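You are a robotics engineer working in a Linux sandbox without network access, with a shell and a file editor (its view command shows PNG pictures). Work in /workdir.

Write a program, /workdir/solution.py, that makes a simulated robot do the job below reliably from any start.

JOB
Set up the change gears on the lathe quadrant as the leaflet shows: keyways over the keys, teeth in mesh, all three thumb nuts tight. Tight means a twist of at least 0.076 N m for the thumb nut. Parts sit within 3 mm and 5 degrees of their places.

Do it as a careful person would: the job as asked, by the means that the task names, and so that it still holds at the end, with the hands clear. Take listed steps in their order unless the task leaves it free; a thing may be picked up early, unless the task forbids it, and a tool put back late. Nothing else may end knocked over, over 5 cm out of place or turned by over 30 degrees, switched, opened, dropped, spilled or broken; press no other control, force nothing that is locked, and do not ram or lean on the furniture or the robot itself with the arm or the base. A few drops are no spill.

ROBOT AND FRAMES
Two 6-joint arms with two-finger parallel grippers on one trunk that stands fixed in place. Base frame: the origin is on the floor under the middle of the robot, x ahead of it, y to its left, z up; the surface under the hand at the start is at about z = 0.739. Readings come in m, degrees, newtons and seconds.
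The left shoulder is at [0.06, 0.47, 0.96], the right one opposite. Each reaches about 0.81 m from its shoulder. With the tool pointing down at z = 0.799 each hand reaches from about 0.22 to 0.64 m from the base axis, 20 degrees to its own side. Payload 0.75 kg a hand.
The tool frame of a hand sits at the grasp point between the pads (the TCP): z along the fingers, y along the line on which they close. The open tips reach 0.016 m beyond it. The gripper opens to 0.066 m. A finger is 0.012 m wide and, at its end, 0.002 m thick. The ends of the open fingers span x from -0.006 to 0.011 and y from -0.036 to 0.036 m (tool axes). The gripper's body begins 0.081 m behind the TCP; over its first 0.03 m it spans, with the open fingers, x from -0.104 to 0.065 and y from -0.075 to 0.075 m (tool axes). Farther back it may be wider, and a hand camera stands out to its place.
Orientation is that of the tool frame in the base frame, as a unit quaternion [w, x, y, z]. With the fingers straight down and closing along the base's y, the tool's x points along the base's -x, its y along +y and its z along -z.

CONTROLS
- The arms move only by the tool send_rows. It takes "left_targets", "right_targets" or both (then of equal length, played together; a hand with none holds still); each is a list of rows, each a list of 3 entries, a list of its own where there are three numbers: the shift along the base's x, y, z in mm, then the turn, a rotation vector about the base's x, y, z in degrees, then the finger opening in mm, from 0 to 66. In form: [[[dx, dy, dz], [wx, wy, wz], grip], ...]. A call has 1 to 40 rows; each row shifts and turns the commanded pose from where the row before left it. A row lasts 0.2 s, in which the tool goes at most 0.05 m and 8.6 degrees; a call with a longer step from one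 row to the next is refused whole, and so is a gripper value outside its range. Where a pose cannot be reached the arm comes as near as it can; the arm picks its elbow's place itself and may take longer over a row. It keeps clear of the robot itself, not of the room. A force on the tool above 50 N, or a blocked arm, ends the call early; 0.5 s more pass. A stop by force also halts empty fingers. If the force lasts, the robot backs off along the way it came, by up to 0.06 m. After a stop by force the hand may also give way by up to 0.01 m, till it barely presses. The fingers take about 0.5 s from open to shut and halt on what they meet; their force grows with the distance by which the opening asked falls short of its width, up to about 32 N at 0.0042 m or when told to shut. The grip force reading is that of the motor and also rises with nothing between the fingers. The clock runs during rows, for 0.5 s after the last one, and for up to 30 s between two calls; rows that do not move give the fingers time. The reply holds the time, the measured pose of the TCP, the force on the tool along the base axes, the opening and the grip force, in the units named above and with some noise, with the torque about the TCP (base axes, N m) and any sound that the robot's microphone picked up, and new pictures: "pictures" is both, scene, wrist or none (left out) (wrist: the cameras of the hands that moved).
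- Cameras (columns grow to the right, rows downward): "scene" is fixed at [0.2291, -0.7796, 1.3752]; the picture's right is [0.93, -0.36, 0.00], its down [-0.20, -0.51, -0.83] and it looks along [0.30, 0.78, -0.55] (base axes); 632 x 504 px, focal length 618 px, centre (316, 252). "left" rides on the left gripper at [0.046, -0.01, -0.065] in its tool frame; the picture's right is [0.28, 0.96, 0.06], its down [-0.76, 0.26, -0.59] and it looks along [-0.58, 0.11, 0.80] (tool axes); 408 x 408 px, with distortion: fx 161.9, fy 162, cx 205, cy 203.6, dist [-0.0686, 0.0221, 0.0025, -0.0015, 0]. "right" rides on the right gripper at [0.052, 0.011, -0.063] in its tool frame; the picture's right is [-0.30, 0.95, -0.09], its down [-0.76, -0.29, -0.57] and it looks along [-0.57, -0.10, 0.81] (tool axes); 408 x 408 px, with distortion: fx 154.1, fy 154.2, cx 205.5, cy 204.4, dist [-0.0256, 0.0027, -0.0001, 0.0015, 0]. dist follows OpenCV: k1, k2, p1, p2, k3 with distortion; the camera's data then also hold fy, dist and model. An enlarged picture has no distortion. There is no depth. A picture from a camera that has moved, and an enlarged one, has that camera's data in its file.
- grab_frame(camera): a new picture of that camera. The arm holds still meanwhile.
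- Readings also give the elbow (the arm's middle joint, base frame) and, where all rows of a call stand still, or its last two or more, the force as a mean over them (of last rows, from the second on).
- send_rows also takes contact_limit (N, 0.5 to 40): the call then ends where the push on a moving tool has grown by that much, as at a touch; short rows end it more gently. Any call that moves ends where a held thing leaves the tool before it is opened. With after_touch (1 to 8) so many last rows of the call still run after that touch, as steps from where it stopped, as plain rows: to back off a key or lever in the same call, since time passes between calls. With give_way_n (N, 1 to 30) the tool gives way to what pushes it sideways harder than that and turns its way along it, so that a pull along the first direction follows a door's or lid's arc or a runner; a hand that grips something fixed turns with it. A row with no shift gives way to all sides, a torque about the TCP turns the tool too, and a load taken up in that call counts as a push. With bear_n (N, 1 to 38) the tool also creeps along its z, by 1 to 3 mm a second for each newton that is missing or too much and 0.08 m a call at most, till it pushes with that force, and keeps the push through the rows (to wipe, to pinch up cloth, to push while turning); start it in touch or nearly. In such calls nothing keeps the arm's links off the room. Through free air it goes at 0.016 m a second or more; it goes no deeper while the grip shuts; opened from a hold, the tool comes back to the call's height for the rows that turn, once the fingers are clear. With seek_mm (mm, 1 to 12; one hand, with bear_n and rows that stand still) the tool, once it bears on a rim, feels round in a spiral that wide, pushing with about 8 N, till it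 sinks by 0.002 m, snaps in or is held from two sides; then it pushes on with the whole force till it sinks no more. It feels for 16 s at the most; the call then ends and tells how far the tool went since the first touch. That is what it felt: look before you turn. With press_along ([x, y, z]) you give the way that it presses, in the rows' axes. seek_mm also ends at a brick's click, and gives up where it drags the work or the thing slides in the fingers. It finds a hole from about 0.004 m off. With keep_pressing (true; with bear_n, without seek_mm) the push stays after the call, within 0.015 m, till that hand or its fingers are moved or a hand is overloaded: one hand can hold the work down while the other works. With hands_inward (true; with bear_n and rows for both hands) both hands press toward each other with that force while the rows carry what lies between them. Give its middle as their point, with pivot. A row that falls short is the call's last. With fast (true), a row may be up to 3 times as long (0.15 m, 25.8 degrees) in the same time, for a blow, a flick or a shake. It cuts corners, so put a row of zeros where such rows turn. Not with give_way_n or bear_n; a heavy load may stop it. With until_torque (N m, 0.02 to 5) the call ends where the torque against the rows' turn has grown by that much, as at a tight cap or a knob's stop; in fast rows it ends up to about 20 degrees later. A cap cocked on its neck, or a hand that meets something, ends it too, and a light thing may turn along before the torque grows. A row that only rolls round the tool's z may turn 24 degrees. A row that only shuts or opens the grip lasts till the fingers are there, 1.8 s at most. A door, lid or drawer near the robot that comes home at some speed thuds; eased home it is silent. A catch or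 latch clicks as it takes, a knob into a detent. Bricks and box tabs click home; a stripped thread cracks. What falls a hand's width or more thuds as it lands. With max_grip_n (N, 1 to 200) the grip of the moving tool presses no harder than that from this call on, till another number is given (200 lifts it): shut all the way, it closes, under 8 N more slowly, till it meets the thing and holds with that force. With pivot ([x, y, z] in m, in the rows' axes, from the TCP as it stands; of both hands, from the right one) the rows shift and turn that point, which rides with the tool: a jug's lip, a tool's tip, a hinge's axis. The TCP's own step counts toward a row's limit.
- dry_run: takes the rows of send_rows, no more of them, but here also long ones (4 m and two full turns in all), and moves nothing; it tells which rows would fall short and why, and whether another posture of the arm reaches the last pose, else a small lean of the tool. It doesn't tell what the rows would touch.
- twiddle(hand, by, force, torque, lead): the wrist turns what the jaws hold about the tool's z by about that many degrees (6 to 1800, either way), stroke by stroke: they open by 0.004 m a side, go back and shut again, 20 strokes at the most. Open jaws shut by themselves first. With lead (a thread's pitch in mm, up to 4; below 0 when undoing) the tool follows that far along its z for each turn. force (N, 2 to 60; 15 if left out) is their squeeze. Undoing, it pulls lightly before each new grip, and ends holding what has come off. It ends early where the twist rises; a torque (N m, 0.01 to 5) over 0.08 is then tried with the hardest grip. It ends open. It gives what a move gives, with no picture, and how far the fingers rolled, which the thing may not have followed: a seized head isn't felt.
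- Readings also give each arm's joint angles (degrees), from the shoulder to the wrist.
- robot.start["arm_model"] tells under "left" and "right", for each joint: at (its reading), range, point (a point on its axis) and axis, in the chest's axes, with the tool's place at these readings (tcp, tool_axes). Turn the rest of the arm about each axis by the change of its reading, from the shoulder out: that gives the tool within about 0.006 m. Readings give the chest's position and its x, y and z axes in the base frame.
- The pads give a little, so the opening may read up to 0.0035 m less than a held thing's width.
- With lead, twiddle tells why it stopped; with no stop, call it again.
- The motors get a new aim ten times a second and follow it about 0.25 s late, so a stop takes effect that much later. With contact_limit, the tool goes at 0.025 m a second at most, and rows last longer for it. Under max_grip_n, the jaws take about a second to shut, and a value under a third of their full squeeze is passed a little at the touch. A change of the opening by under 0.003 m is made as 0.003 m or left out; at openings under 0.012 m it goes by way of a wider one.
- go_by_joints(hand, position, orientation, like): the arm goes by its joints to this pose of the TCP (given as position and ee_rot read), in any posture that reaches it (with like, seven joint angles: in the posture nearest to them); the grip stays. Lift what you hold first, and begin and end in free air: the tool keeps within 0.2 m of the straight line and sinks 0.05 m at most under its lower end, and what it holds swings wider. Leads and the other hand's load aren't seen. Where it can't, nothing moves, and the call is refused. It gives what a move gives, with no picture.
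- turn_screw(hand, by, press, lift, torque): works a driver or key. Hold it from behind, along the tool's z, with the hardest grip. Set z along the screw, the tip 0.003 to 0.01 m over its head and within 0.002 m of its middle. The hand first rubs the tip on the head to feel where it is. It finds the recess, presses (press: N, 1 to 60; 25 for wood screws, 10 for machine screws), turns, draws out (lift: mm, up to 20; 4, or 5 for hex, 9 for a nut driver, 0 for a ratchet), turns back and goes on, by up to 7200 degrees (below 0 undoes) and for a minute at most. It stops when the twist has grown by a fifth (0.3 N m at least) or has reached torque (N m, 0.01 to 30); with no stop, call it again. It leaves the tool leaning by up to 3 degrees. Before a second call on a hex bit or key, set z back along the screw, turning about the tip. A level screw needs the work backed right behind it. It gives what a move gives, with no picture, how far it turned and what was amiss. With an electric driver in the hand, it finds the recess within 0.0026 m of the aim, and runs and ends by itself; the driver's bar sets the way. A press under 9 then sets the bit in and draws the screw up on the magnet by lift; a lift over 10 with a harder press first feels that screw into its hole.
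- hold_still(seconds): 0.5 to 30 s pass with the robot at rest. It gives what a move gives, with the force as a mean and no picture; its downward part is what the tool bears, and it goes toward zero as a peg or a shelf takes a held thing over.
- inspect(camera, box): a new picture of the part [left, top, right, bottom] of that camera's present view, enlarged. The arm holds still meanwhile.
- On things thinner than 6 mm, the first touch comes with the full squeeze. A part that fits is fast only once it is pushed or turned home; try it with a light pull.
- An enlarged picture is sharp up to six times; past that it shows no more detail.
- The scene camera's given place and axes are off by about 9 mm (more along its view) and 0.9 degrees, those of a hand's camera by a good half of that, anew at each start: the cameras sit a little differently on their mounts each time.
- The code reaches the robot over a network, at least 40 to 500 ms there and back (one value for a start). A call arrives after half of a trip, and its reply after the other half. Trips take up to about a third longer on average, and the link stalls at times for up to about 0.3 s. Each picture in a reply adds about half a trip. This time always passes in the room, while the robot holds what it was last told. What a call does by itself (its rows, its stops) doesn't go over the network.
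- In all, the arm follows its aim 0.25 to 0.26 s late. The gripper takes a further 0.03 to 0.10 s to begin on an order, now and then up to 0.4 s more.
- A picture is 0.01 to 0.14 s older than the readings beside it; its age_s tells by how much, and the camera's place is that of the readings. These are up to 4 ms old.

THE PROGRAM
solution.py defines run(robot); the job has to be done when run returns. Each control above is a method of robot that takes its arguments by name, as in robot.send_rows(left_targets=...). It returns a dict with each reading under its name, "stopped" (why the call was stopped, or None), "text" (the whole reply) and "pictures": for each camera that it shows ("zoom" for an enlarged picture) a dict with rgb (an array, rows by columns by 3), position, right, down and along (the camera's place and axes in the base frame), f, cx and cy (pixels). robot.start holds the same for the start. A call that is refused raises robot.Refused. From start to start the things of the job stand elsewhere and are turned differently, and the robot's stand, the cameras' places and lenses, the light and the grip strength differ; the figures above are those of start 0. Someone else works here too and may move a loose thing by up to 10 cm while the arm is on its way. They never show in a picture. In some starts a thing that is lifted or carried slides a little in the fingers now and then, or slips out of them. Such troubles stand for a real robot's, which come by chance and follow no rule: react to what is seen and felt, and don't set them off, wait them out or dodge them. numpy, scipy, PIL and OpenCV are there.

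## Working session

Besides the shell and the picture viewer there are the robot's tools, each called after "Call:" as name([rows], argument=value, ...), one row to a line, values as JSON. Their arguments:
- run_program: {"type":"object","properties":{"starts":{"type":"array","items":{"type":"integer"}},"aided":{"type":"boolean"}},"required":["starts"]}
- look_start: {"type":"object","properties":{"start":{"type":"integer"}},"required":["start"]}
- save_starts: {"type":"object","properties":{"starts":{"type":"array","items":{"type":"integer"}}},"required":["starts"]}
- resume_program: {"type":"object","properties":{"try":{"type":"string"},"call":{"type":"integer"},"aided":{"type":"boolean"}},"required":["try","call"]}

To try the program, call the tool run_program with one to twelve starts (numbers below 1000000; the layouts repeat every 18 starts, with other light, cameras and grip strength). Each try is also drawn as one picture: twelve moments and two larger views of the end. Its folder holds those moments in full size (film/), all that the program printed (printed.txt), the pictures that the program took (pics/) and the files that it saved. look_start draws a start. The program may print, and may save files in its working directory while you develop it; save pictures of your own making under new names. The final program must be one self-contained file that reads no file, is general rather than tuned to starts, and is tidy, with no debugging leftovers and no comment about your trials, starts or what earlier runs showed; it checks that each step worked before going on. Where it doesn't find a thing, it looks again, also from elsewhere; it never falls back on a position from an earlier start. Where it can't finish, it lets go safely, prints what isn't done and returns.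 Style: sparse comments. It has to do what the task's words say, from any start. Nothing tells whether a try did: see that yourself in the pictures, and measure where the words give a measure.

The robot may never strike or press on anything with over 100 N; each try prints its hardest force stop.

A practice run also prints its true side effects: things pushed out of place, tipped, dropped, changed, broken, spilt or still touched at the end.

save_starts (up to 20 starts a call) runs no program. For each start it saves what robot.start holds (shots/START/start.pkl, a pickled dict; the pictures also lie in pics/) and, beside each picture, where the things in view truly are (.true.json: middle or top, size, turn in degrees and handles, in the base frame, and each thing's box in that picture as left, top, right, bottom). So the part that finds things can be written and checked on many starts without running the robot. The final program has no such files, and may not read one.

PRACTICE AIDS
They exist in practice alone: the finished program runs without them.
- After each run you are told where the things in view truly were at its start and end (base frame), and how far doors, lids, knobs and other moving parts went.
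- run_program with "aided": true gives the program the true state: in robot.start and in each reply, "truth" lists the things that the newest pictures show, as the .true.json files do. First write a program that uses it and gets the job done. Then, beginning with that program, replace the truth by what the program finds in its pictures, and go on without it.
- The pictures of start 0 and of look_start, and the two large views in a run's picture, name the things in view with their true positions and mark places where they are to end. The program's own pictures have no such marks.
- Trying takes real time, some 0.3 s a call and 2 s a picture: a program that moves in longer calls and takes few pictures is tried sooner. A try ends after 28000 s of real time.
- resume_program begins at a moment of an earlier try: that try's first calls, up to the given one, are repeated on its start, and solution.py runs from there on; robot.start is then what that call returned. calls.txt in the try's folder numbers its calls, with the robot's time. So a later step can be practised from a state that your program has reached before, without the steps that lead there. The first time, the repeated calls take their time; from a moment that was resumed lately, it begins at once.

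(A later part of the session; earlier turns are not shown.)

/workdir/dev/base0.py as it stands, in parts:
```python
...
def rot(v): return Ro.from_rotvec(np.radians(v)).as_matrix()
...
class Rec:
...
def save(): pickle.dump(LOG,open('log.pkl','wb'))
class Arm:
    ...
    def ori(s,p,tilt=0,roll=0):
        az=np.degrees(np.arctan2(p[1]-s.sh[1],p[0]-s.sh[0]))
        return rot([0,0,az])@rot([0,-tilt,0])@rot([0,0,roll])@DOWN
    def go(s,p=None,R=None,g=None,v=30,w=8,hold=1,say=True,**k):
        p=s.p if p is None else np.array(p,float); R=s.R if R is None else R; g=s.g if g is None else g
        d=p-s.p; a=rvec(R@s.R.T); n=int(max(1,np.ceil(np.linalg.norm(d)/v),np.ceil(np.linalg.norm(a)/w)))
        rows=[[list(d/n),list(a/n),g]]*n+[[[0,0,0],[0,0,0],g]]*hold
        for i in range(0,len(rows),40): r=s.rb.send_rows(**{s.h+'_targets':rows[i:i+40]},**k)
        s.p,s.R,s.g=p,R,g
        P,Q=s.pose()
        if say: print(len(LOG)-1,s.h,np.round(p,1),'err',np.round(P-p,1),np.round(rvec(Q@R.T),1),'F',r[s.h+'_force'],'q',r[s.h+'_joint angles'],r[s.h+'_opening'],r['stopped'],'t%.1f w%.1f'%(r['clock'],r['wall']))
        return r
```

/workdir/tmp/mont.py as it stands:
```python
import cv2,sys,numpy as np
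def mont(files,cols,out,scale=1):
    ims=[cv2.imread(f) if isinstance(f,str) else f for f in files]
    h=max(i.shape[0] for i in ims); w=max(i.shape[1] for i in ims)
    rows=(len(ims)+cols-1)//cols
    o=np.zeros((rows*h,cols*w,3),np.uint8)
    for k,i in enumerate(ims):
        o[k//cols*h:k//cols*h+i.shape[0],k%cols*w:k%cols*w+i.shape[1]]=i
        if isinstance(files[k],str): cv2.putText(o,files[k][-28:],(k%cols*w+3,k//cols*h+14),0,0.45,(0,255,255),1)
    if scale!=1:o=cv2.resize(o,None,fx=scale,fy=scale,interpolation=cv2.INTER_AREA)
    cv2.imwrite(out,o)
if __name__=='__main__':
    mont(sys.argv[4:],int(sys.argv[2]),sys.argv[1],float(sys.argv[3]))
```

Call:
run_program(starts=[0], aided=true)

```text
start 0: the program ran to its end; ended at 74 s after 56 calls; force stops 0; side effects: none; picture: runs/005_start0/film.png
truly, at the start (base frame, m): lathe quadrant middle [0.55, 0.023, 0.765], turned -81.0 degrees; keyed bush middle [0.62, 0.425, 0.763], turned -94.0 degrees; keyed bush middle [0.436, 0.304, 0.763], turned 60.0 degrees; keyed bush middle [0.465, 0.25, 0.763], turned 175.0 degrees; small steel gear middle [0.619, -0.295, 0.764], turned -100.0 degrees; large iron gear middle [0.626, -0.396, 0.764], turned 123.0 degrees; small brass gear middle [0.617, 0.378, 0.764], turned -93.0 degrees; large fibre gear middle [0.617, 0.278, 0.764], turned -58.0 degrees; gear spacer middle [0.537, 0.328, 0.764], turned 180.0 degrees; gear spacer middle [0.542, -0.351, 0.764], turned -176.0 degrees; thumb nut middle [0.462, -0.278, 0.758], turned -136.0 degrees; thumb nut middle [0.627, -0.218, 0.746], turned -31.0 degrees; thumb nut middle [0.471, -0.201, 0.746], turned -59.0 degrees; gear parts board middle [0.547, 0.328, 0.751], turned -90.0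 degrees; gear parts board middle [0.552, -0.35, 0.751], turned -86.0 degrees
truly, at the end (base frame, m): lathe quadrant middle [0.55, 0.023, 0.765], turned -81.0 degrees; keyed bush middle [0.62, 0.425, 0.763], turned -94.0 degrees; small steel gear middle [0.619, -0.295, 0.764], turned -100.0 degrees; large iron gear middle [0.626, -0.396, 0.764], turned 123.0 degrees; small brass gear middle [0.617, 0.378, 0.764], turned -93.0 degrees; large fibre gear middle [0.617, 0.278, 0.764], turned -58.0 degrees; gear spacer middle [0.542, -0.351, 0.764], turned -176.0 degrees; thumb nut middle [0.462, -0.278, 0.758], turned -136.0 degrees; thumb nut middle [0.627, -0.218, 0.746], turned -31.0 degrees; thumb nut middle [0.471, -0.201, 0.746], turned -59.0 degrees; gear leaflet middle [0.833, -0.003, 0.871], turned -87.0 degrees; gear parts board middle [0.547, 0.328, 0.751], turned -90.0 degrees; gear parts board middle [0.552, -0.35, 0.751], turned -86.0 degrees; brown postal box left side middle [0.369, -0.757, 0.74], turned to 0.0 degrees (shut 90.0, open 0.0); brown postal box left back ear middle [0.459, -0.753, 0.74], turned to 0.0 degrees (shut 90.0, open 0.0)
truly, parts that move: brown postal box left back ear turns from 90 (shut) to 0 (open) degrees: 0 at the start, 0 to 0 on the way, 0 at the end; brown postal box left side turns from 90 (shut) to 0 (open) degrees: 0 at the start, 0 to 0 on the way, 0 at the end
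ft [476. 126. 898.] err [2.  1.2 4.4] [-0.7  0.  -0.2] F [1.8, -1.3, 3.3] q [39.1, 41.2, 0.0, 57.2, 0.7, 81.2, -0.1] 0.066 None t54.4 w0.4
45 left [476. 126. 896.] err [1.5 1.6 2.9] [-0.5  0.2 -0.2] F [-1.2, 0.8, 2.7] q [39.1, 41.4, 0.0, 57.7, 0.7, 80.8, -0.1] 0.066 None t55.6 w0.4
46 left [476. 126. 896.] err [1.5 1.6 2.9] [-0.5  0.2 -0.2] F [-0.5, 1.2, 3.1] q [39.1, 41.4, 0.0, 57.7, 0.7, 80.8, -0.1] 0.066 None t56.8 w0.5
47 left [476. 126. 896.] err [1.5 1.6 2.9] [-0.5  0.2 -0.2] F [-0.2, 1.9, 2.4] q [39.1, 41.4, 0.0, 57.7, 0.7, 80.8, -0.1] 0.066 None t58.0 w0.5
48 left [500.  90. 880.] err [-1.2  4.3 -2.5] [-0.2  1.1  0.1] F [-9.6, 8.5, -0.5] q [40.3, 44.0, 0.0, 57.5, 1.0, 69.2, -0.6] 0.066 None t59.3 w1.3
49 left [500.  90. 880.] err [-1.2  3.8 -4. ] [ 1.3 -0.2  0.2] F [-9.8, 8.8, -0.1] q [41.0, 44.2, 0.0, 57.5, -1.2, 69.0, 90.6] 0.066 None t63.1 w2.1
50 left [500.  90. 880.] err [-1.   3.4 -2.8] [ 2.6  1.1 -0. ] F [-10.8, 11.5, -1.4] q [41.1, 45.8, 0.0, 54.0, -1.4, 72.6, 165.4] 0.066 None t66.3 w1.8
51 left [540.  50. 880.] err [  0.7   3.5 -11.6] [2.8 1.5 0.7] F [10.6, -7.6, 0.1] q [41.3, 45.8, 0.0, 59.8, -1.8, 47.5, 166.3] 0.066 None t68.2 w1.3
{'stopped': None, 'text': '1.95 times; it has an f, cx and cy of its own', '1.95 times; it has an f, cx and cy of its own': '', 'wall': 0.44650936126708984}
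{'position': array([0.5472, 0.0431, 0.9457]), 'right': array([-0.6133, -0.7871, -0.066 ]), 'down': array([-0.785 ,  0.5984,  0.1602]), 'along': array([-0.0867,  0.1501, -0.9849]), 'f': 315.2, 'cx': 205.2, 'cy': 204.5, 'age_s': 0.033} (408, 408, 3)
0.95 times; it has an f, cx and cy of its own 0.4728360176086426
{'position': array([0.5472, 0.0431, 0.9457]), 'right': array([-0.6133, -0.7871, -0.0659]), 'down': array([-0.785 ,  0.5984,  0.1602]), 'along': array([-0.0867,  0.15  , -0.9849]), 'f': 153.5, 'cx': 203.6, 'cy': 205.5, 'age_s': 0.038} (408, 408, 3)
3.86 times; it has an f, cx and cy of its own 0.37026405334472656
{'position': array([0.5472, 0.0431, 0.9457]), 'right': array([-0.6133, -0.7871, -0.0659]), 'down': array([-0.785 ,  0.5984,  0.1602]), 'along': array([-0.0867,  0.15  , -0.9849]), 'f': 624.3, 'cx': 827.5, 'cy': 827.7, 'age_s': 0.015} (408, 408, 3)
55 left [540.  50. 880.] err [ -0.1   3.2 -12.6] [2.6 1.9 0.7] F [4.2, -3.8, -2.1] q [41.3, 45.8, 0.0, 59.9, -1.5, 47.4, 166.3] 0.025 None t71.6 w1.0
56 left [540.  50. 880.] err [  0.6   3.2 -12.2] [2.8 1.7 0.7] F [9.7, -7.3, -1.8] q [41.3, 45.8, 0.0, 59.9, -1.7, 47.3, 166.4] 0.0 None t73.7 w1.1
```

```bash
cd /workdir; d=$(ls -d runs/* | tail -1); ls $d $d/pics; cat $d/printed.txt
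```

```text
runs/005_start0:
calls.txt
film
film.png
log.pkl
pics
printed.txt
solution.py

runs/005_start0/pics:
000_left.json
000_left.png
000_right.json
000_right.png
000_scene.json
000_scene.png
002_left.json
002_left.png
002_scene.json
002_scene.png
057_left.json
057_left.png
057_scene.json
057_scene.png
058_left.json
058_left.png
058_scene.json
058_scene.png
059_left.json
059_left.png
059_scene.json
059_scene.png
060_left.json
060_left.png
060_scene.json
060_scene.png
061_zoom.json
061_zoom.png
062_zoom.json
062_zoom.png
063_zoom.json
063_zoom.png
064_left.json
064_left.png
065_left.json
065_left.png
/workdir/runs/005_start0 ['.link', 'solution.py', 'printed.txt', 'pics']
1 right [ 300. -400.  950.] err [ 1.5 -0.4  5.8] [ 0.9  0.2 -0.2] F [5.5, 2.8, 0.2] q [15.4, -16.5, 0.0, 127.8, 1.0, 68.8, -1.1] 0.066 None t2.9 w1.1
2 left [480. 130. 900.] err [-0.5  2.7 -2.3] [-0.2  0.7  0.6] F [-11.4, 9.6, -1.4] q [38.6, 41.5, 0.0, 57.6, 0.7, 81.3, 0.0] 0.066 None t5.0 w1.4
clock: 5.0
left_position: [0.4795, 0.1327, 0.8977]
left_ee_rot: [-0.005, 0.329, 0.944, -0.004]
left_force: [-11.4, 9.6, -1.4]
left_moment: [-0.02, -0.07, 0.08]
left_opening: 0.066
left_grasp_force: 0.1
left_joint angles: [38.6, 41.5, 0.0, 57.6, 0.7, 81.3, 0.0]
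left_elbow: [0.2503, 0.3181, 1.145]
right_position: [0.3015, -0.4004, 0.9558]
right_ee_rot: [-0.001, -0.14, 0.99, 0.008]
right_force: [6.7, 2.3, 0.3]
right_moment: [-0.1, 0.07, -0.06]
right_opening: 0.066
right_grasp_force: 0.0
right_joint angles: [15.4, -16.5, 0.0, 127.8, 1.0, 68.8, -1.1]
right_elbow: [0.033, -0.4771, 1.265]
left joints allow a turn about the tool's z of: [170.0, -170.0]
chest position: [-0.0002, -0.0, 0.96]
chest axes: [[1.0, 0.0, 0.0], [0.0, 1.0, 0.0], [0.0, 0.0, 1.0]]
{'stopped': None, 'text': 'left hand would fall short: row 1 (row 1: joint 2 at its end (1 is at the shoulder); short by 0.076 m and 0.0 degrees; no clear posture reaches the last pose from here; it does with the tool turned by [-19.0, -23.0, 0.0] degrees about the base axes)', 'left hand would fall short': 'row 1 (row 1: joint 2 at its end (1 is at the shoulder); short by 0.076 m and 0.0 degrees; no clear posture reaches the last pose from here; it does with the tool turned by [-19.0, -23.0, 0.0] degrees about the base axes)', 'truth': [{'name': 'lathe quadrant', 'centre': [0.55, 0.023, 0.765], 'size': [0.234, 0.12, 0.052], 'yaw': -81.0, 'tilt': 0, 'foot_top_z': [0.739, 0.791]}, {'name': 'keyed bush', 'centre': [0.62, 0.425, 0.763], 'size': [0.023, 0.023, 0.025], 'yaw': -94.0, 'tilt': 0, 'foot_top_z': [0.751, 0.776]}, {'name': 'keyed bush', 'centre': [0.436, 0.304, 0.763], 'size': [0.023, 0.023, 0.025], 'yaw': 60.0, 'tilt': 0, 'foot_top_z': [0.751, 0.776]}, {'name': 'keyed bush', 'centre': [0.465, 0.25, 0.763], 'size': [0.023, 0.023, 0.025], 'yaw': 175.0, 'tilt': 0, 'foot_top_z': [0.751, 0.776]}, {'name': 'small steel gear', 'centre': [0.619, -0.295, 0.764], 'size': [0.044, 0.044, 0.011], 'yaw': -100.0, 'tilt': 0, 'foot_top_z': [0.759, 0.769]}, {'name': 'large iron gear', 'centre': [0.626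, -0.396, 0.764], 'size': [0.06, 0.06, 0.011], 'yaw': 123.0, 'tilt': 0, 'foot_top_z': [0.759, 0.769]}, {'name': 'small brass gear', 'centre': [0.617, 0.378, 0.764], 'size': [0.048, 0.048, 0.011], 'yaw': -93.0, 'tilt': 0, 'foot_top_z': [0.759, 0.769]}, {'name': 'large fibre gear', 'centre': [0.617, 0.278, 0.764], 'size': [0.057, 0.057, 0.011], 'yaw': -58.0, 'tilt': 0, 'foot_top_z': [0.759, 0.769]}, {'name': 'gear spacer', 'centre': [0.537, 0.328, 0.764], 'size': [0.027, 0.027, 0.011], 'yaw': 180.0, 'tilt': 0, 'foot_top_z': [0.759, 0.769]}, {'name': 'gear spacer', 'centre': [0.542, -0.351, 0.764], 'size': [0.027, 0.027, 0.011], 'yaw': -176.0, 'tilt': 0, 'foot_top_z': [0.759, 0.769]}, {'name': 'thumb nut', 'centre': [0.462, -0.278, 0.758], 'size': [0.025, 0.025, 0.015], 'yaw': -136.0, 'tilt': 0, 'foot_top_z': [0.751, 0.765]}, {'name': 'thumb nut', 'centre': [0.627, -0.218, 0.746], 'size': [0.025, 0.025, 0.015], 'yaw': -31.0, 'tilt': 0, 'foot_top_z': [0.739, 0.753]}, {'name': 'thumb nut', 'centre': [0.471, -0.201, 0.746], 'size': [0.025, 0.025, 0.015], 'yaw': -59.0, 'tilt': 0, 'foot_top_z': [0.739, 0.753]}, {'name': 'gear parts board', 'centre': [0.547, 0.328, 0.751], 'size': [0.221, 0.281, 0.024], 'yaw': -90.0, 'tilt': 0, 'foot_top_z': [0.739, 0.763]}, {'name': 'gear parts board', 'centre': [0.552, -0.35, 0.751], 'size': [0.221, 0.281, 0.024], 'yaw': -86.0, 'tilt': 0, 'foot_top_z': [0.739, 0.763]}, {'name': 'gear leaflet', 'centre': [0.833, -0.003, 0.871], 'size': [0.42, 0.193, 0.265], 'yaw': -87.0, 'tilt': 0, 'foot_top_z': [0.739, 1.004]}], 'pictures': {}, 'wall': 0.2534785270690918}
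4 left [482. 130. 900.] err [-1.3  1.9 -1.8] [-0.2  0.7  0.5] F [-11.9, 9.6, -0.9] q [38.6, 41.9, 0.0, 56.9, 0.7, 81.7, -0.1] 0.066 None t6.8 w0.5
5 left [484. 130. 900.] err [-2.5  1.1 -1.9] [-0.2  0.7  0.2] F [-11.5, 9.7, -1.2] q [38.6, 42.2, 0.0, 56.3, 0.7, 82.0, -0.4] 0.066 None t8.0 w0.5
6 left [486. 130. 900.] err [-3.4  0.2 -2.3] [-0.2  0.7  0.1] F [-12.4, 8.9, -1.9] q [38.6, 42.6, 0.0, 55.7, 0.7, 82.2, -0.5] 0.066 None t9.2 w0.4
7 left [488. 130. 900.] err [-4.   0.  -1.6] [-0.2  0.7  0.1] F [-11.6, 9.6, -1.4] q [38.5, 42.9, 0.0, 55.0, 0.7, 82.6, -0.6] 0.066 None t10.4 w0.4
8 left [490. 130. 900.] err [-4.  -0.4 -2.6] [-0.3  0.7 -0. ] F [-12.4, 9.3, -1.2] q [38.4, 43.4, 0.0, 54.2, 0.7, 82.9, -0.7] 0.066 None t11.5 w0.6
9 left [492. 130. 900.] err [-4.  -1.  -2.1] [-0.3  0.7 -0. ] F [-12.8, 9.5, -2.7] q [38.3, 43.9, 0.0, 53.1, 0.7, 83.4, -0.8] 0.066 None t12.7 w0.4
10 left [490. 130. 900.] err [-1.6 -1.3 -2.6] [-0.4  0.6 -0. ] F [5.5, -6.5, 3.3] q [38.3, 43.9, 0.0, 53.3, 0.7, 83.1, -0.8] 0.066 None t14.0 w0.4
11 left [488. 130. 900.] err [-0.8 -0.3 -5.2] [-0.2  0.9 -0. ] F [9.6, -6.6, 1.5] q [38.3, 43.9, 0.0, 53.8, 0.7, 82.9, -0.8] 0.066 None t15.2 w0.4
12 left [486. 130. 900.] err [ -1.2   1.5 -10.4] [ 0.2  1.4 -0. ] F [12.7, -10.6, -0.2] q [38.3, 43.9, 0.0, 54.8, 0.7, 82.5, -0.8] 0.066 None t16.4 w0.5
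13 left [484. 130. 900.] err [ -0.1   2.3 -12.6] [0.3 1.5 0.1] F [15.5, -10.7, -0.6] q [38.3, 43.8, 0.0, 55.4, 0.7, 82.2, -0.8] 0.066 None t17.6 w0.6
14 left [482. 130. 900.] err [  0.1   3.2 -12.7] [ 0.3  1.5 -0. ] F [13.6, -10.8, -0.4] q [38.4, 43.3, 0.0, 56.4, 0.7, 81.6, -0.8] 0.066 None t18.8 w0.5
15 left [480. 130. 900.] err [  1.2   2.3 -12.1] [ 0.3  1.5 -0.2] F [13.4, -10.8, -0.3] q [38.5, 43.1, 0.0, 56.6, 0.7, 81.6, -0.7] 0.066 None t20.0 w0.4
16 left [478. 130. 900.] err [  0.3   3.4 -12.2] [ 0.3  1.5 -0.2] F [14.0, -9.9, -0.5] q [38.6, 42.4, 0.0, 57.9, 0.7, 81.0, -0.6] 0.066 None t21.1 w0.5
17 left [476. 130. 900.] err [  0.4   3.6 -12.3] [ 0.3  1.5 -0.2] F [13.4, -10.1, -1.3] q [38.7, 42.1, 0.0, 58.6, 0.7, 80.7, -0.6] 0.066 None t22.3 w0.4
18 left [476. 132. 900.] err [ -0.3   2.3 -12.3] [ 0.3  1.5 -0.2] F [13.1, -11.2, -0.7] q [38.7, 41.8, 0.0, 59.0, 0.7, 80.5, -0.6] 0.066 None t23.5 w0.6
19 left [476. 134. 900.] err [ -1.5   1.1 -12.3] [ 0.3  1.5 -0.2] F [13.1, -11.4, -0.4] q [38.7, 41.4, 0.0, 59.8, 0.7, 80.2, -0.6] 0.066 None t24.7 w0.4
20 left [476. 136. 900.] err [ -1.5  -0.9 -12.2] [ 0.3  1.5 -0.2] F [12.9, -10.2, -0.7] q [38.7, 41.4, 0.0, 59.8, 0.7, 80.2, -0.6] 0.066 None t25.9 w0.4
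21 left [476. 138. 900.] err [ -1.7  -1.3 -11.6] [ 0.2  1.4 -0. ] F [12.2, -11.3, -0.1] q [38.6, 41.0, 0.0, 60.4, 0.7, 79.8, -0.6] 0.066 None t27.1 w0.5
22 left [476. 140. 900.] err [ -2.   -0.9 -12.2] [0.2 1.4 0.1] F [12.8, -9.7, -1.5] q [38.4, 40.6, 0.0, 61.2, 0.7, 79.4, -0.7] 0.066 None t28.3 w0.4
23 left [476. 142. 900.] err [ -2.  -2. -12.] [0.2 1.4 0.1] F [12.1, -10.9, -1.4] q [38.3, 40.5, 0.0, 61.3, 0.7, 79.4, -0.8] 0.066 None t29.5 w0.6
24 left [476. 140. 900.] err [ -2.   0. -12.] [0.2 1.4 0.1] F [10.2, -7.6, -2.4] q [38.3, 40.5, 0.0, 61.3, 0.7, 79.4, -0.8] 0.066 None t30.7 w0.5
25 left [476. 138. 900.] err [ -2.   2. -12.] [0.2 1.4 0.1] F [7.7, -5.3, -1.4] q [38.3, 40.5, 0.0, 61.3, 0.7, 79.4, -0.8] 0.066 None t31.8 w0.5
26 left [476. 136. 900.] err [ -2.5   4.3 -12. ] [0.3 1.5 0.1] F [-3.6, 3.2, -4.3] q [38.3, 40.5, 0.0, 61.3, 0.7, 79.6, -0.8] 0.066 None t33.1 w0.5
27 left [476. 134. 900.] err [-2.3  5.  -9.8] [ 0.2  1.4 -0.2] F [-5.2, 5.6, -3.9] q [38.4, 40.5, 0.0, 60.9, 0.7, 79.8, -0.8] 0.066 None t34.2 w0.4
28 left [476. 132. 900.] err [-1.7  5.2 -6.9] [ 0.1  1.2 -0.2] F [-7.5, 6.4, -3.2] q [38.5, 40.5, 0.0, 60.4, 0.7, 80.1, -0.7] 0.066 None t35.4 w0.6
29 left [476. 130. 900.] err [-0.6  4.6 -2.1] [-0.2  0.8 -0.2] F [-11.7, 8.6, -0.6] q [38.7, 40.5, 0.0, 59.4, 0.7, 80.6, -0.5] 0.066 None t36.6 w0.4
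30 left [476. 128. 900.] err [-0.4  4.3 -1.7] [-0.2  0.7 -0.2] F [-9.8, 9.3, -0.7] q [38.9, 40.8, 0.0, 58.9, 0.7, 80.8, -0.4] 0.066 None t37.8 w0.5
31 left [476. 126. 900.] err [-0.7  4.  -2.1] [-0.2  0.7 -0.2] F [-10.5, 8.6, -0.3] q [39.1, 41.1, 0.0, 58.3, 0.7, 81.0, -0.2] 0.066 None t39.0 w0.5
32 left [476. 126. 902.] err [-0.6  4.3 -3.5] [-0.2  0.8 -0.2] F [-11.2, 9.1, 0.0] q [39.1, 41.1, 0.0, 58.2, 0.7, 81.2, -0.1] 0.066 None t40.1 w0.4
33 left [476. 126. 904.] err [-0.9  4.6 -5.1] [-0.1  0.9 -0.2] F [-9.7, 8.4, -1.1] q [39.1, 41.1, 0.0, 58.1, 0.7, 81.4, -0.1] 0.066 None t41.3 w0.6
34 left [476. 126. 906.] err [-1.5  5.  -6.3] [-0.   1.  -0.2] F [-8.8, 7.5, -1.9] q [39.1, 41.1, 0.0, 58.0, 0.7, 81.7, -0.1] 0.066 None t42.5 w0.4
35 left [476. 126. 908.] err [-1.4  4.3 -5.9] [-0.   1.  -0.2] F [-9.2, 7.6, -1.6] q [39.1, 41.1, 0.0, 57.5, 0.7, 82.2, -0.1] 0.066 None t43.6 w0.4
36 left [476. 126. 910.] err [-0.9  3.9 -5.5] [-0.1  0.9 -0.2] F [-9.6, 8.0, -3.1] q [39.1, 41.1, 0.0, 57.0, 0.7, 82.6, -0.1] 0.066 None t44.9 w0.5
37 left [476. 126. 912.] err [-0.3  3.3 -4.7] [-0.1  0.9 -0.2] F [-9.3, 8.4, -2.3] q [39.1, 41.2, 0.0, 56.4, 0.6, 83.1, -0.1] 0.066 None t46.0 w0.5
38 left [476. 126. 910.] err [-0.1  3.2 -2.7] [-0.1  0.8 -0.2] F [-5.2, 5.5, -0.3] q [39.1, 41.1, 0.0, 56.4, 0.6, 83.0, -0.1] 0.066 None t47.2 w0.6
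39 left [476. 126. 908.] err [ 0.6  2.5 -0.7] [-0.3  0.6 -0.1] F [-4.6, 4.8, 1.1] q [39.1, 41.1, 0.0, 56.4, 0.7, 82.7, -0.1] 0.066 None t48.4 w0.5
40 left [476. 126. 906.] err [1.9 1.6 1.3] [-0.5  0.2 -0.2] F [3.1, -1.0, 2.8] q [39.1, 41.1, 0.0, 56.4, 0.7, 82.3, -0.1] 0.066 None t49.6 w0.5
41 left [476. 126. 904.] err [1.8 1.6 2.5] [-0.5  0.2 -0.2] F [3.5, -2.6, 3.8] q [39.1, 41.1, 0.0, 56.6, 0.7, 82.1, -0.1] 0.066 None t50.8 w0.5
42 left [476. 126. 902.] err [2.  1.2 3.8] [-0.7  0.  -0.2] F [1.7, -1.6, 3.7] q [39.1, 41.1, 0.0, 56.7, 0.7, 81.8, -0.1] 0.066 None t52.0 w0.5
43 left [476. 126. 900.] err [1.7 1.5 2.5] [-0.7  0.1 -0.1] F [3.0, -1.8, 1.8] q [39.1, 41.2, 0.0, 57.2, 0.7, 81.3, -0.1] 0.066 None t53.2 w0.6
44 left [476. 126. 898.] err [2.  1.2 4.4] [-0.7  0.  -0.2] F [1.8, -1.3, 3.3] q [39.1, 41.2, 0.0, 57.2, 0.7, 81.2, -0.1] 0.066 None t54.4 w0.4
45 left [476. 126. 896.] err [1.5 1.6 2.9] [-0.5  0.2 -0.2] F [-1.2, 0.8, 2.7] q [39.1, 41.4, 0.0, 57.7, 0.7, 80.8, -0.1] 0.066 None t55.6 w0.4
46 left [476. 126. 896.] err [1.5 1.6 2.9] [-0.5  0.2 -0.2] F [-0.5, 1.2, 3.1] q [39.1, 41.4, 0.0, 57.7, 0.7, 80.8, -0.1] 0.066 None t56.8 w0.5
47 left [476. 126. 896.] err [1.5 1.6 2.9] [-0.5  0.2 -0.2] F [-0.2, 1.9, 2.4] q [39.1, 41.4, 0.0, 57.7, 0.7, 80.8, -0.1] 0.066 None t58.0 w0.5
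48 left [500.  90. 880.] err [-1.2  4.3 -2.5] [-0.2  1.1  0.1] F [-9.6, 8.5, -0.5] q [40.3, 44.0, 0.0, 57.5, 1.0, 69.2, -0.6] 0.066 None t59.3 w1.3
49 left [500.  90. 880.] err [-1.2  3.8 -4. ] [ 1.3 -0.2  0.2] F [-9.8, 8.8, -0.1] q [41.0, 44.2, 0.0, 57.5, -1.2, 69.0, 90.6] 0.066 None t63.1 w2.1
50 left [500.  90. 880.] err [-1.   3.4 -2.8] [ 2.6  1.1 -0. ] F [-10.8, 11.5, -1.4] q [41.1, 45.8, 0.0, 54.0, -1.4, 72.6, 165.4] 0.066 None t66.3 w1.8
51 left [540.  50. 880.] err [  0.7   3.5 -11.6] [2.8 1.5 0.7] F [10.6, -7.6, 0.1] q [41.3, 45.8, 0.0, 59.8, -1.8, 47.5, 166.3] 0.066 None t68.2 w1.3
{'stopped': None, 'text': '1.95 times; it has an f, cx and cy of its own', '1.95 times; it has an f, cx and cy of its own': '', 'wall': 0.44650936126708984}
{'position': array([0.5472, 0.0431, 0.9457]), 'right': array([-0.6133, -0.7871, -0.066 ]), 'down': array([-0.785 ,  0.5984,  0.1602]), 'along': array([-0.0867,  0.1501, -0.9849]), 'f': 315.2, 'cx': 205.2, 'cy': 204.5, 'age_s': 0.033} (408, 408, 3)
0.95 times; it has an f, cx and cy of its own 0.4728360176086426
{'position': array([0.5472, 0.0431, 0.9457]), 'right': array([-0.6133, -0.7871, -0.0659]), 'down': array([-0.785 ,  0.5984,  0.1602]), 'along': array([-0.0867,  0.15  , -0.9849]), 'f': 153.5, 'cx': 203.6, 'cy': 205.5, 'age_s': 0.038} (408, 408, 3)
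3.86 times; it has an f, cx and cy of its own 0.37026405334472656
{'position': array([0.5472, 0.0431, 0.9457]), 'right': array([-0.6133, -0.7871, -0.0659]), 'down': array([-0.785 ,  0.5984,  0.1602]), 'along': array([-0.0867,  0.15  , -0.9849]), 'f': 624.3, 'cx': 827.5, 'cy': 827.7, 'age_s': 0.015} (408, 408, 3)
55 left [540.  50. 880.] err [ -0.1   3.2 -12.6] [2.6 1.9 0.7] F [4.2, -3.8, -2.1] q [41.3, 45.8, 0.0, 59.9, -1.5, 47.4, 166.3] 0.025 None t71.6 w1.0
56 left [540.  50. 880.] err [  0.6   3.2 -12.2] [2.8 1.7 0.7] F [9.7, -7.3, -1.8] q [41.3, 45.8, 0.0, 59.9, -1.7, 47.3, 166.4] 0.0 None t73.7 w1.1
```

```bash
cd /workdir; d=runs/005_start0/pics; python3 tmp/mont.py tmp/a.png 4 1 $d/{002_left,057_left,058_left,059_left,060_left,061_zoom,064_left,065_left}.png;  python3 tmp/mont.py tmp/b.png 2 1 $d/{002,058,059,060}_scene.png
```

```text
(no output)
```

View /workdir/tmp/a.png

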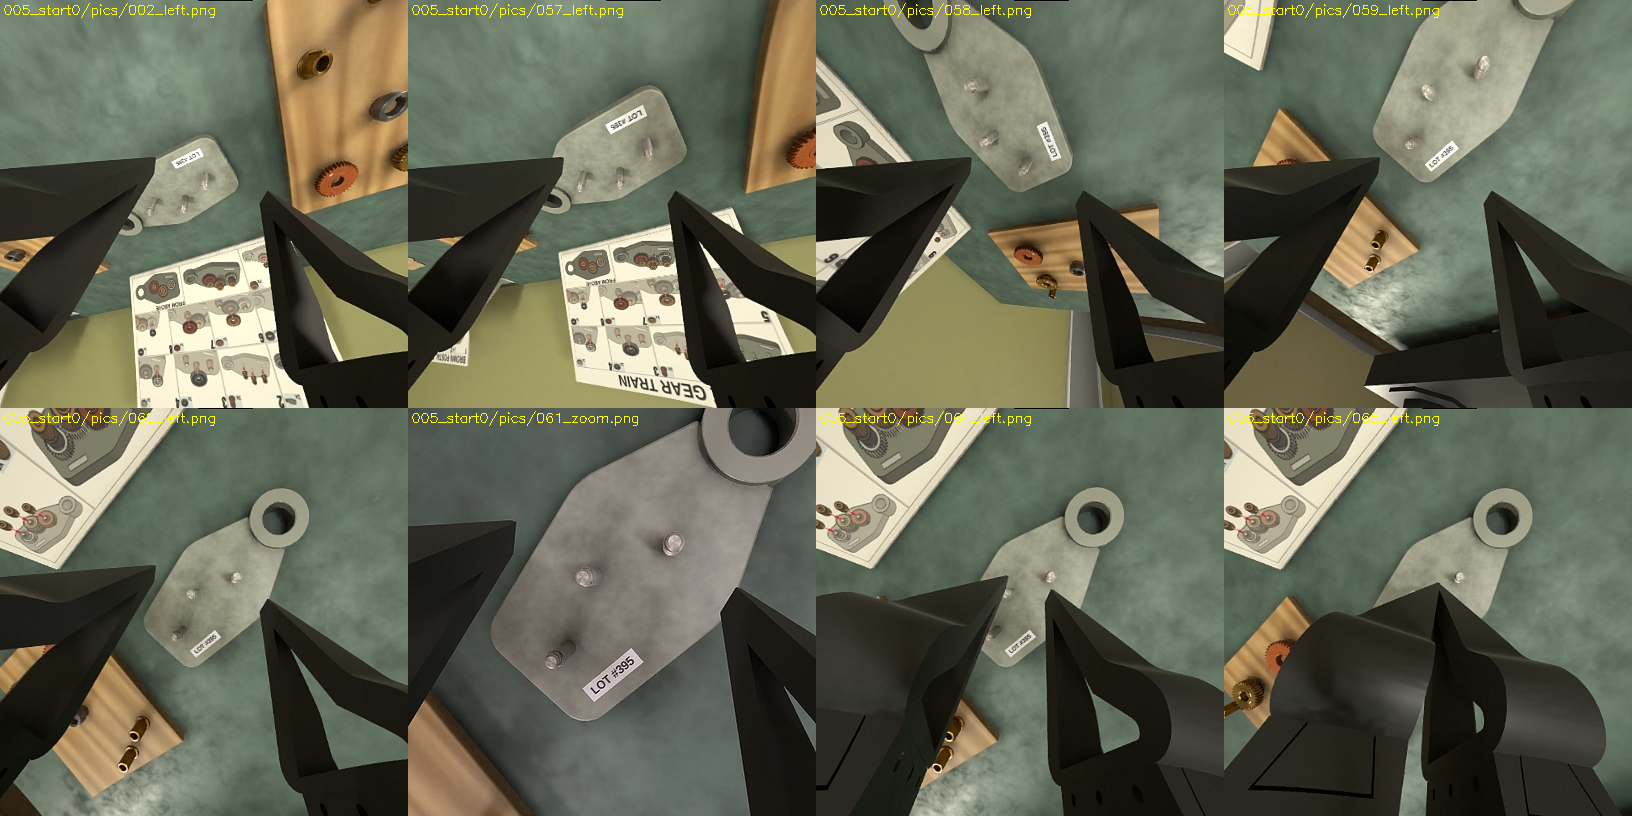

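View /workdir/tmp/b.png

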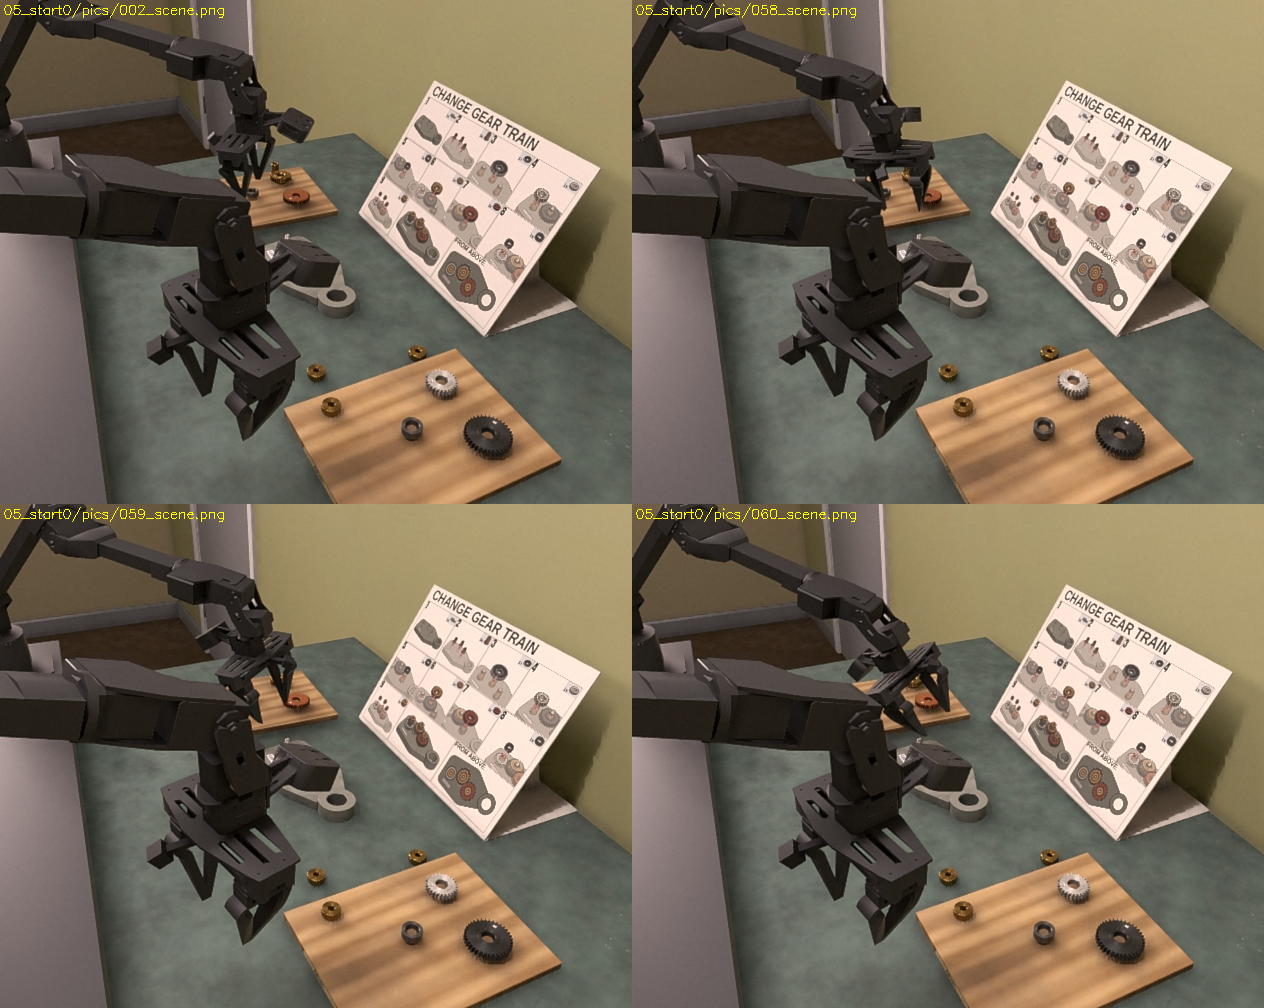

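```bash
cd /workdir
sed -i "s/^LOG=\[\]/LOG=[]\n_f=open('out.txt','w')\ndef say_(*a): print(*a,file=_f,flush=True)/; s/if say: print(/if say: say_(/" dev/base0.py
cat >> dev/base0.py <<'EOF'
def zoom(rb,cam,P,rad,ref=None):
    if cam=='scene': c=rb.start['pictures']['scene']; C=np.array(c['position'])*1000; M=np.array([c['right'],c['down'],c['along']])
    else:
        c=rb.start['pictures'][cam]
        def pose(r):
            q=r[cam+'_ee_rot']; return np.array(r[cam+'_position'])*1000,Ro.from_quat(list(q[1:])+[q[0]]).as_matrix()
        p0,R0=pose(rb.start); p1,R1=pose(rb.last)
        C=p1+R1@R0.T@(np.array(c['position'])*1000-p0); M=np.array([c['right'],c['down'],c['along']])@R0@R1.T
    x=M@(np.array(P)-C); u=c['f']*x[:2]/x[2]+[c['cx'],c['cy']]; r=c['f']*rad/x[2]
    H,W=c['rgb'].shape[:2]; r=min(r,H/2); u=np.clip(u,r,[W-r,H-r])
    return rb.inspect(camera=cam,box=[int(u[0]-r),int(u[1]-r),int(u[0]+r),int(u[1]+r)])
EOF
cat dev/base0.py > solution.py; cat >> solution.py <<'EOF'
def run(robot):
    rb=Rec(robot); L=Arm(rb,'left'); R=Arm(rb,'right')
    try:
        L.go([330,330,950],L.ori([330,330]))
        p=np.array([560,-72,820.])
        R.go(p,R.ori(p,20),g=0,pictures='wrist')
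        zoom(rb,'scene',[564,-68,770],70)
        R.go(p-[0,0,30],pictures='wrist')
        zoom(rb,'scene',[564,-68,770],70)
        R.go(p-[0,0,55],v=5,pictures='wrist')
        zoom(rb,'scene',[564,-68,770],70)
        for i in range(6):
            r=R.go(R.p-[8,6,0],v=4)
            say_([t for t in r['truth'] if 'quad' in t['name']])
        zoom(rb,'scene',[564,-68,770],70)
    finally: save()
EOF
```

```text
(no output)
```

Call:
run_program(starts=[0], aided=true)

```text
start 0: the program ran to its end; ended at 20 s after 14 calls; force stops 0; side effects: gears base is still touched; picture: runs/006_start0/film.png
truly, at the start (base frame, m): lathe quadrant middle [0.55, 0.023, 0.765], turned -81.0 degrees; keyed bush middle [0.62, 0.425, 0.763], turned -94.0 degrees; keyed bush middle [0.436, 0.304, 0.763], turned 60.0 degrees; keyed bush middle [0.465, 0.25, 0.763], turned 175.0 degrees; small steel gear middle [0.619, -0.295, 0.764], turned -100.0 degrees; large iron gear middle [0.626, -0.396, 0.764], turned 123.0 degrees; small brass gear middle [0.617, 0.378, 0.764], turned -93.0 degrees; large fibre gear middle [0.617, 0.278, 0.764], turned -58.0 degrees; gear spacer middle [0.537, 0.328, 0.764], turned 180.0 degrees; gear spacer middle [0.542, -0.351, 0.764], turned -176.0 degrees; thumb nut middle [0.462, -0.278, 0.758], turned -136.0 degrees; thumb nut middle [0.627, -0.218, 0.746], turned -31.0 degrees; thumb nut middle [0.471, -0.201, 0.746], turned -59.0 degrees; gear parts board middle [0.547, 0.328, 0.751], turned -90.0 degrees; gear parts board middle [0.552, -0.35, 0.751], turned -86.0 degrees
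truly, at the end (base frame, m): lathe quadrant middle [0.527, -0.009, 0.765], turned -95.0 degrees; keyed bush middle [0.62, 0.425, 0.763], turned -94.0 degrees; keyed bush middle [0.436, 0.304, 0.763], turned 60.0 degrees; keyed bush middle [0.465, 0.25, 0.763], turned 175.0 degrees; small steel gear middle [0.619, -0.295, 0.764], turned -100.0 degrees; large iron gear middle [0.626, -0.396, 0.764], turned 123.0 degrees; small brass gear middle [0.617, 0.378, 0.764], turned -93.0 degrees; large fibre gear middle [0.617, 0.278, 0.764], turned -58.0 degrees; gear spacer middle [0.537, 0.328, 0.764], turned 180.0 degrees; gear spacer middle [0.542, -0.351, 0.764], turned -176.0 degrees; thumb nut middle [0.462, -0.278, 0.758], turned -136.0 degrees; thumb nut middle [0.627, -0.218, 0.746], turned -31.0 degrees; thumb nut middle [0.471, -0.201, 0.746], turned -59.0 degrees; gear parts board middle [0.552, -0.35, 0.751], turned -86.0 degrees; gear parts board middle [0.547, 0.328, 0.751], turned -90.0 degrees; gear leaflet middle [0.833, -0.003, 0.871], turned -87.0 degrees
```

```bash
cd /workdir; d=$(ls -d runs/* | tail -1); cat $d/out.txt;  python3 tmp/mont.py tmp/a.png 4 0.7 $(ls $d/pics/*.png | tail -n +4)
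```

```text
1 left [330. 330. 950.] err [ 2.5 -1.2  1.8] [-0.6  0.4  0.4] F [7.6, -3.3, 1.4] q [26.9, -5.7, 0.0, 117.8, 0.8, 68.1, -0.4] 0.066 None t1.9 w0.7
2 right [560. -72. 820.] err [-4.6 -2.2 -4.1] [0.3 1.6 0. ] F [-11.0, -8.5, 1.6] q [38.3, 55.0, 0.0, 50.1, 1.4, 56.0, -0.8] 0.0 None t4.8 w1.4
4 right [560. -72. 790.] err [-1.5  0.2  2.6] [ 0.8  0.9 -0. ] F [1.6, 0.2, 2.7] q [38.2, 57.3, 0.0, 50.4, 1.5, 52.5, -0.8] 0.0 None t6.5 w0.7
6 right [560. -72. 765.] err [-0.2  1.5  8.8] [1.4 0.  0. ] F [4.4, 4.1, 6.4] q [38.2, 58.7, 0.0, 51.7, 1.7, 48.8, -1.1] 0.0 None t9.1 w1.2
8 right [552. -78. 765.] err [3.2 5.7 8. ] [ 1.9 -0.3  0.2] F [11.4, 11.5, 4.9] q [38.4, 57.2, 0.0, 55.0, 1.8, 46.4, -1.1] 0.0 None t11.2 w1.2
[{'name': 'lathe quadrant', 'centre': [0.548, 0.021, 0.765], 'size': [0.234, 0.12, 0.052], 'yaw': -83.0, 'tilt': 0, 'foot_top_z': [0.739, 0.791]}]
9 right [544. -84. 765.] err [0.7 6.  7.4] [ 1.9 -0.3  0.2] F [10.5, 10.4, 4.1] q [38.5, 54.5, 0.0, 60.7, 1.9, 43.5, -1.1] 0.0 None t12.8 w1.3
[{'name': 'lathe quadrant', 'centre': [0.544, 0.015, 0.765], 'size': [0.234, 0.12, 0.052], 'yaw': -86.0, 'tilt': 0, 'foot_top_z': [0.739, 0.791]}]
10 right [536. -90. 765.] err [0.4 6.5 7. ] [ 1.9 -0.3  0.2] F [11.4, 10.4, 3.8] q [38.6, 52.4, 0.0, 64.9, 1.9, 41.4, -1.1] 0.0 None t14.4 w1.2
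[{'name': 'lathe quadrant', 'centre': [0.54, 0.009, 0.765], 'size': [0.234, 0.12, 0.052], 'yaw': -89.0, 'tilt': 0, 'foot_top_z': [0.739, 0.791]}]
11 right [528. -96. 765.] err [0.2 6.3 7.2] [ 1.9 -0.2  0.2] F [10.3, 9.3, 3.6] q [38.7, 50.4, 0.0, 69.0, 2.0, 39.3, -1.1] 0.0 None t16.0 w1.2
[{'name': 'lathe quadrant', 'centre': [0.535, 0.003, 0.765], 'size': [0.234, 0.12, 0.052], 'yaw': -91.0, 'tilt': 0, 'foot_top_z': [0.739, 0.791]}]
12 right [ 520. -102.  765.] err [0.7 6.6 7.4] [ 1.9 -0.2  0.2] F [10.1, 10.2, 3.8] q [38.7, 48.6, 0.0, 72.6, 2.0, 37.5, -1.1] 0.0 None t17.6 w1.2
[{'name': 'lathe quadrant', 'centre': [0.531, -0.003, 0.765], 'size': [0.234, 0.12, 0.052], 'yaw': -93.0, 'tilt': 0, 'foot_top_z': [0.739, 0.791]}]
13 right [ 512. -108.  765.] err [0.9 7.  7.4] [ 1.9 -0.2  0.2] F [10.2, 9.6, 2.8] q [38.8, 46.9, 0.0, 75.9, 2.0, 35.8, -1.1] 0.0 None t19.1 w1.3
[{'name': 'lathe quadrant', 'centre': [0.527, -0.009, 0.765], 'size': [0.234, 0.12, 0.052], 'yaw': -95.0, 'tilt': 0, 'foot_top_z': [0.739, 0.791]}]
```

View /workdir/tmp/a.png

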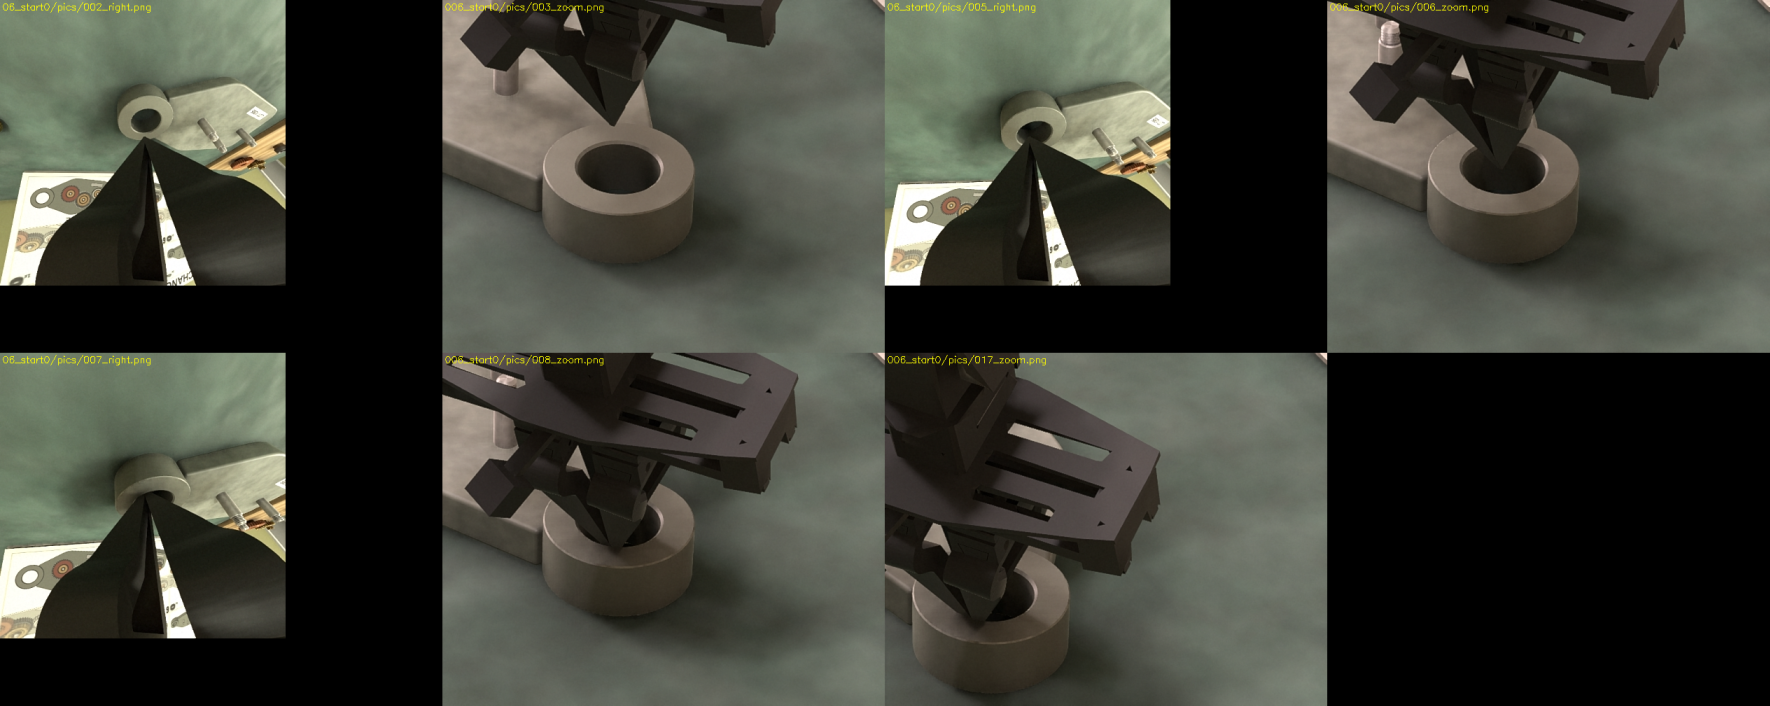

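```bash
cd /workdir
cat dev/base0.py > solution.py; cat >> solution.py <<'EOF'
def run(robot):
    rb=Rec(robot); L=Arm(rb,'left'); R=Arm(rb,'right')
    T=robot.start['truth']
    Q=np.array([t for t in T if 'quad' in t['name']][0]['centre'])*1000
    full=lambda a: rb.inspect(camera=a.h,box=[0,0,408,408])
    rng=np.random.default_rng(0)
    try:
        R.go([300,-500,1000],R.ori([300,-500]))
        for A,sg in ((L,1),(R,-1)):
            for i in range(26):
                roll=[0,0,0,0,40,40,80,80,120,120,160,160,160,100,30,-30,-30,-70,-70,-110,-110,-160,-160,-160,-80,0][i]
                tilt=rng.uniform(0,12) if abs(roll)<60 else rng.uniform(15,30)
                Rm=A.ori(Q,tilt,roll)
                d=Rm@np.array([-0.38,0,0.92])
                p=Q+rng.uniform(-25,25,3)*[1,1,0]-d/abs(d[2])*rng.uniform(70,130)
                while np.linalg.norm(p-Rm[:,2]*200-A.sh)>585: p-=(p-A.sh)*[1,1,0]*0.01
                A.go(p,Rm); full(A); zoom(rb,A.h,Q,75)
            p=A.p.copy()
            for ax in range(3):
                for d in [3,3,3,-3,-3,-3,-3,3]:
                    A.go(A.p+np.eye(3)[ax]*d); full(A)
            for ax in range(3):
                for d in [2,2,-2,-2,-2,2]:
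                    A.go(R=rot(np.eye(3)[ax]*d)@A.R); full(A)
            for g in (66,45,25,10,0,66):
                A.go(g=g,hold=3); rb.inspect(camera=A.h,box=[124,100,284,260])
            for t in T:
                P=np.array(t['centre'])*1000
                if P[1]*sg>100 and 'board' not in t['name']:
                    for roll,tilt in ((0,5),(120,20)):
                        Rm=A.ori(P,tilt,roll); p=P-Rm@np.array([-0.4,0,0.92])*55
                        A.go(p,Rm); full(A); zoom(rb,A.h,P,t['size'][0]*500+12)
            A.go([300,500*sg,1000],A.ori([300,500*sg]))
    finally: save()
EOF
```

```text
(no output)
```

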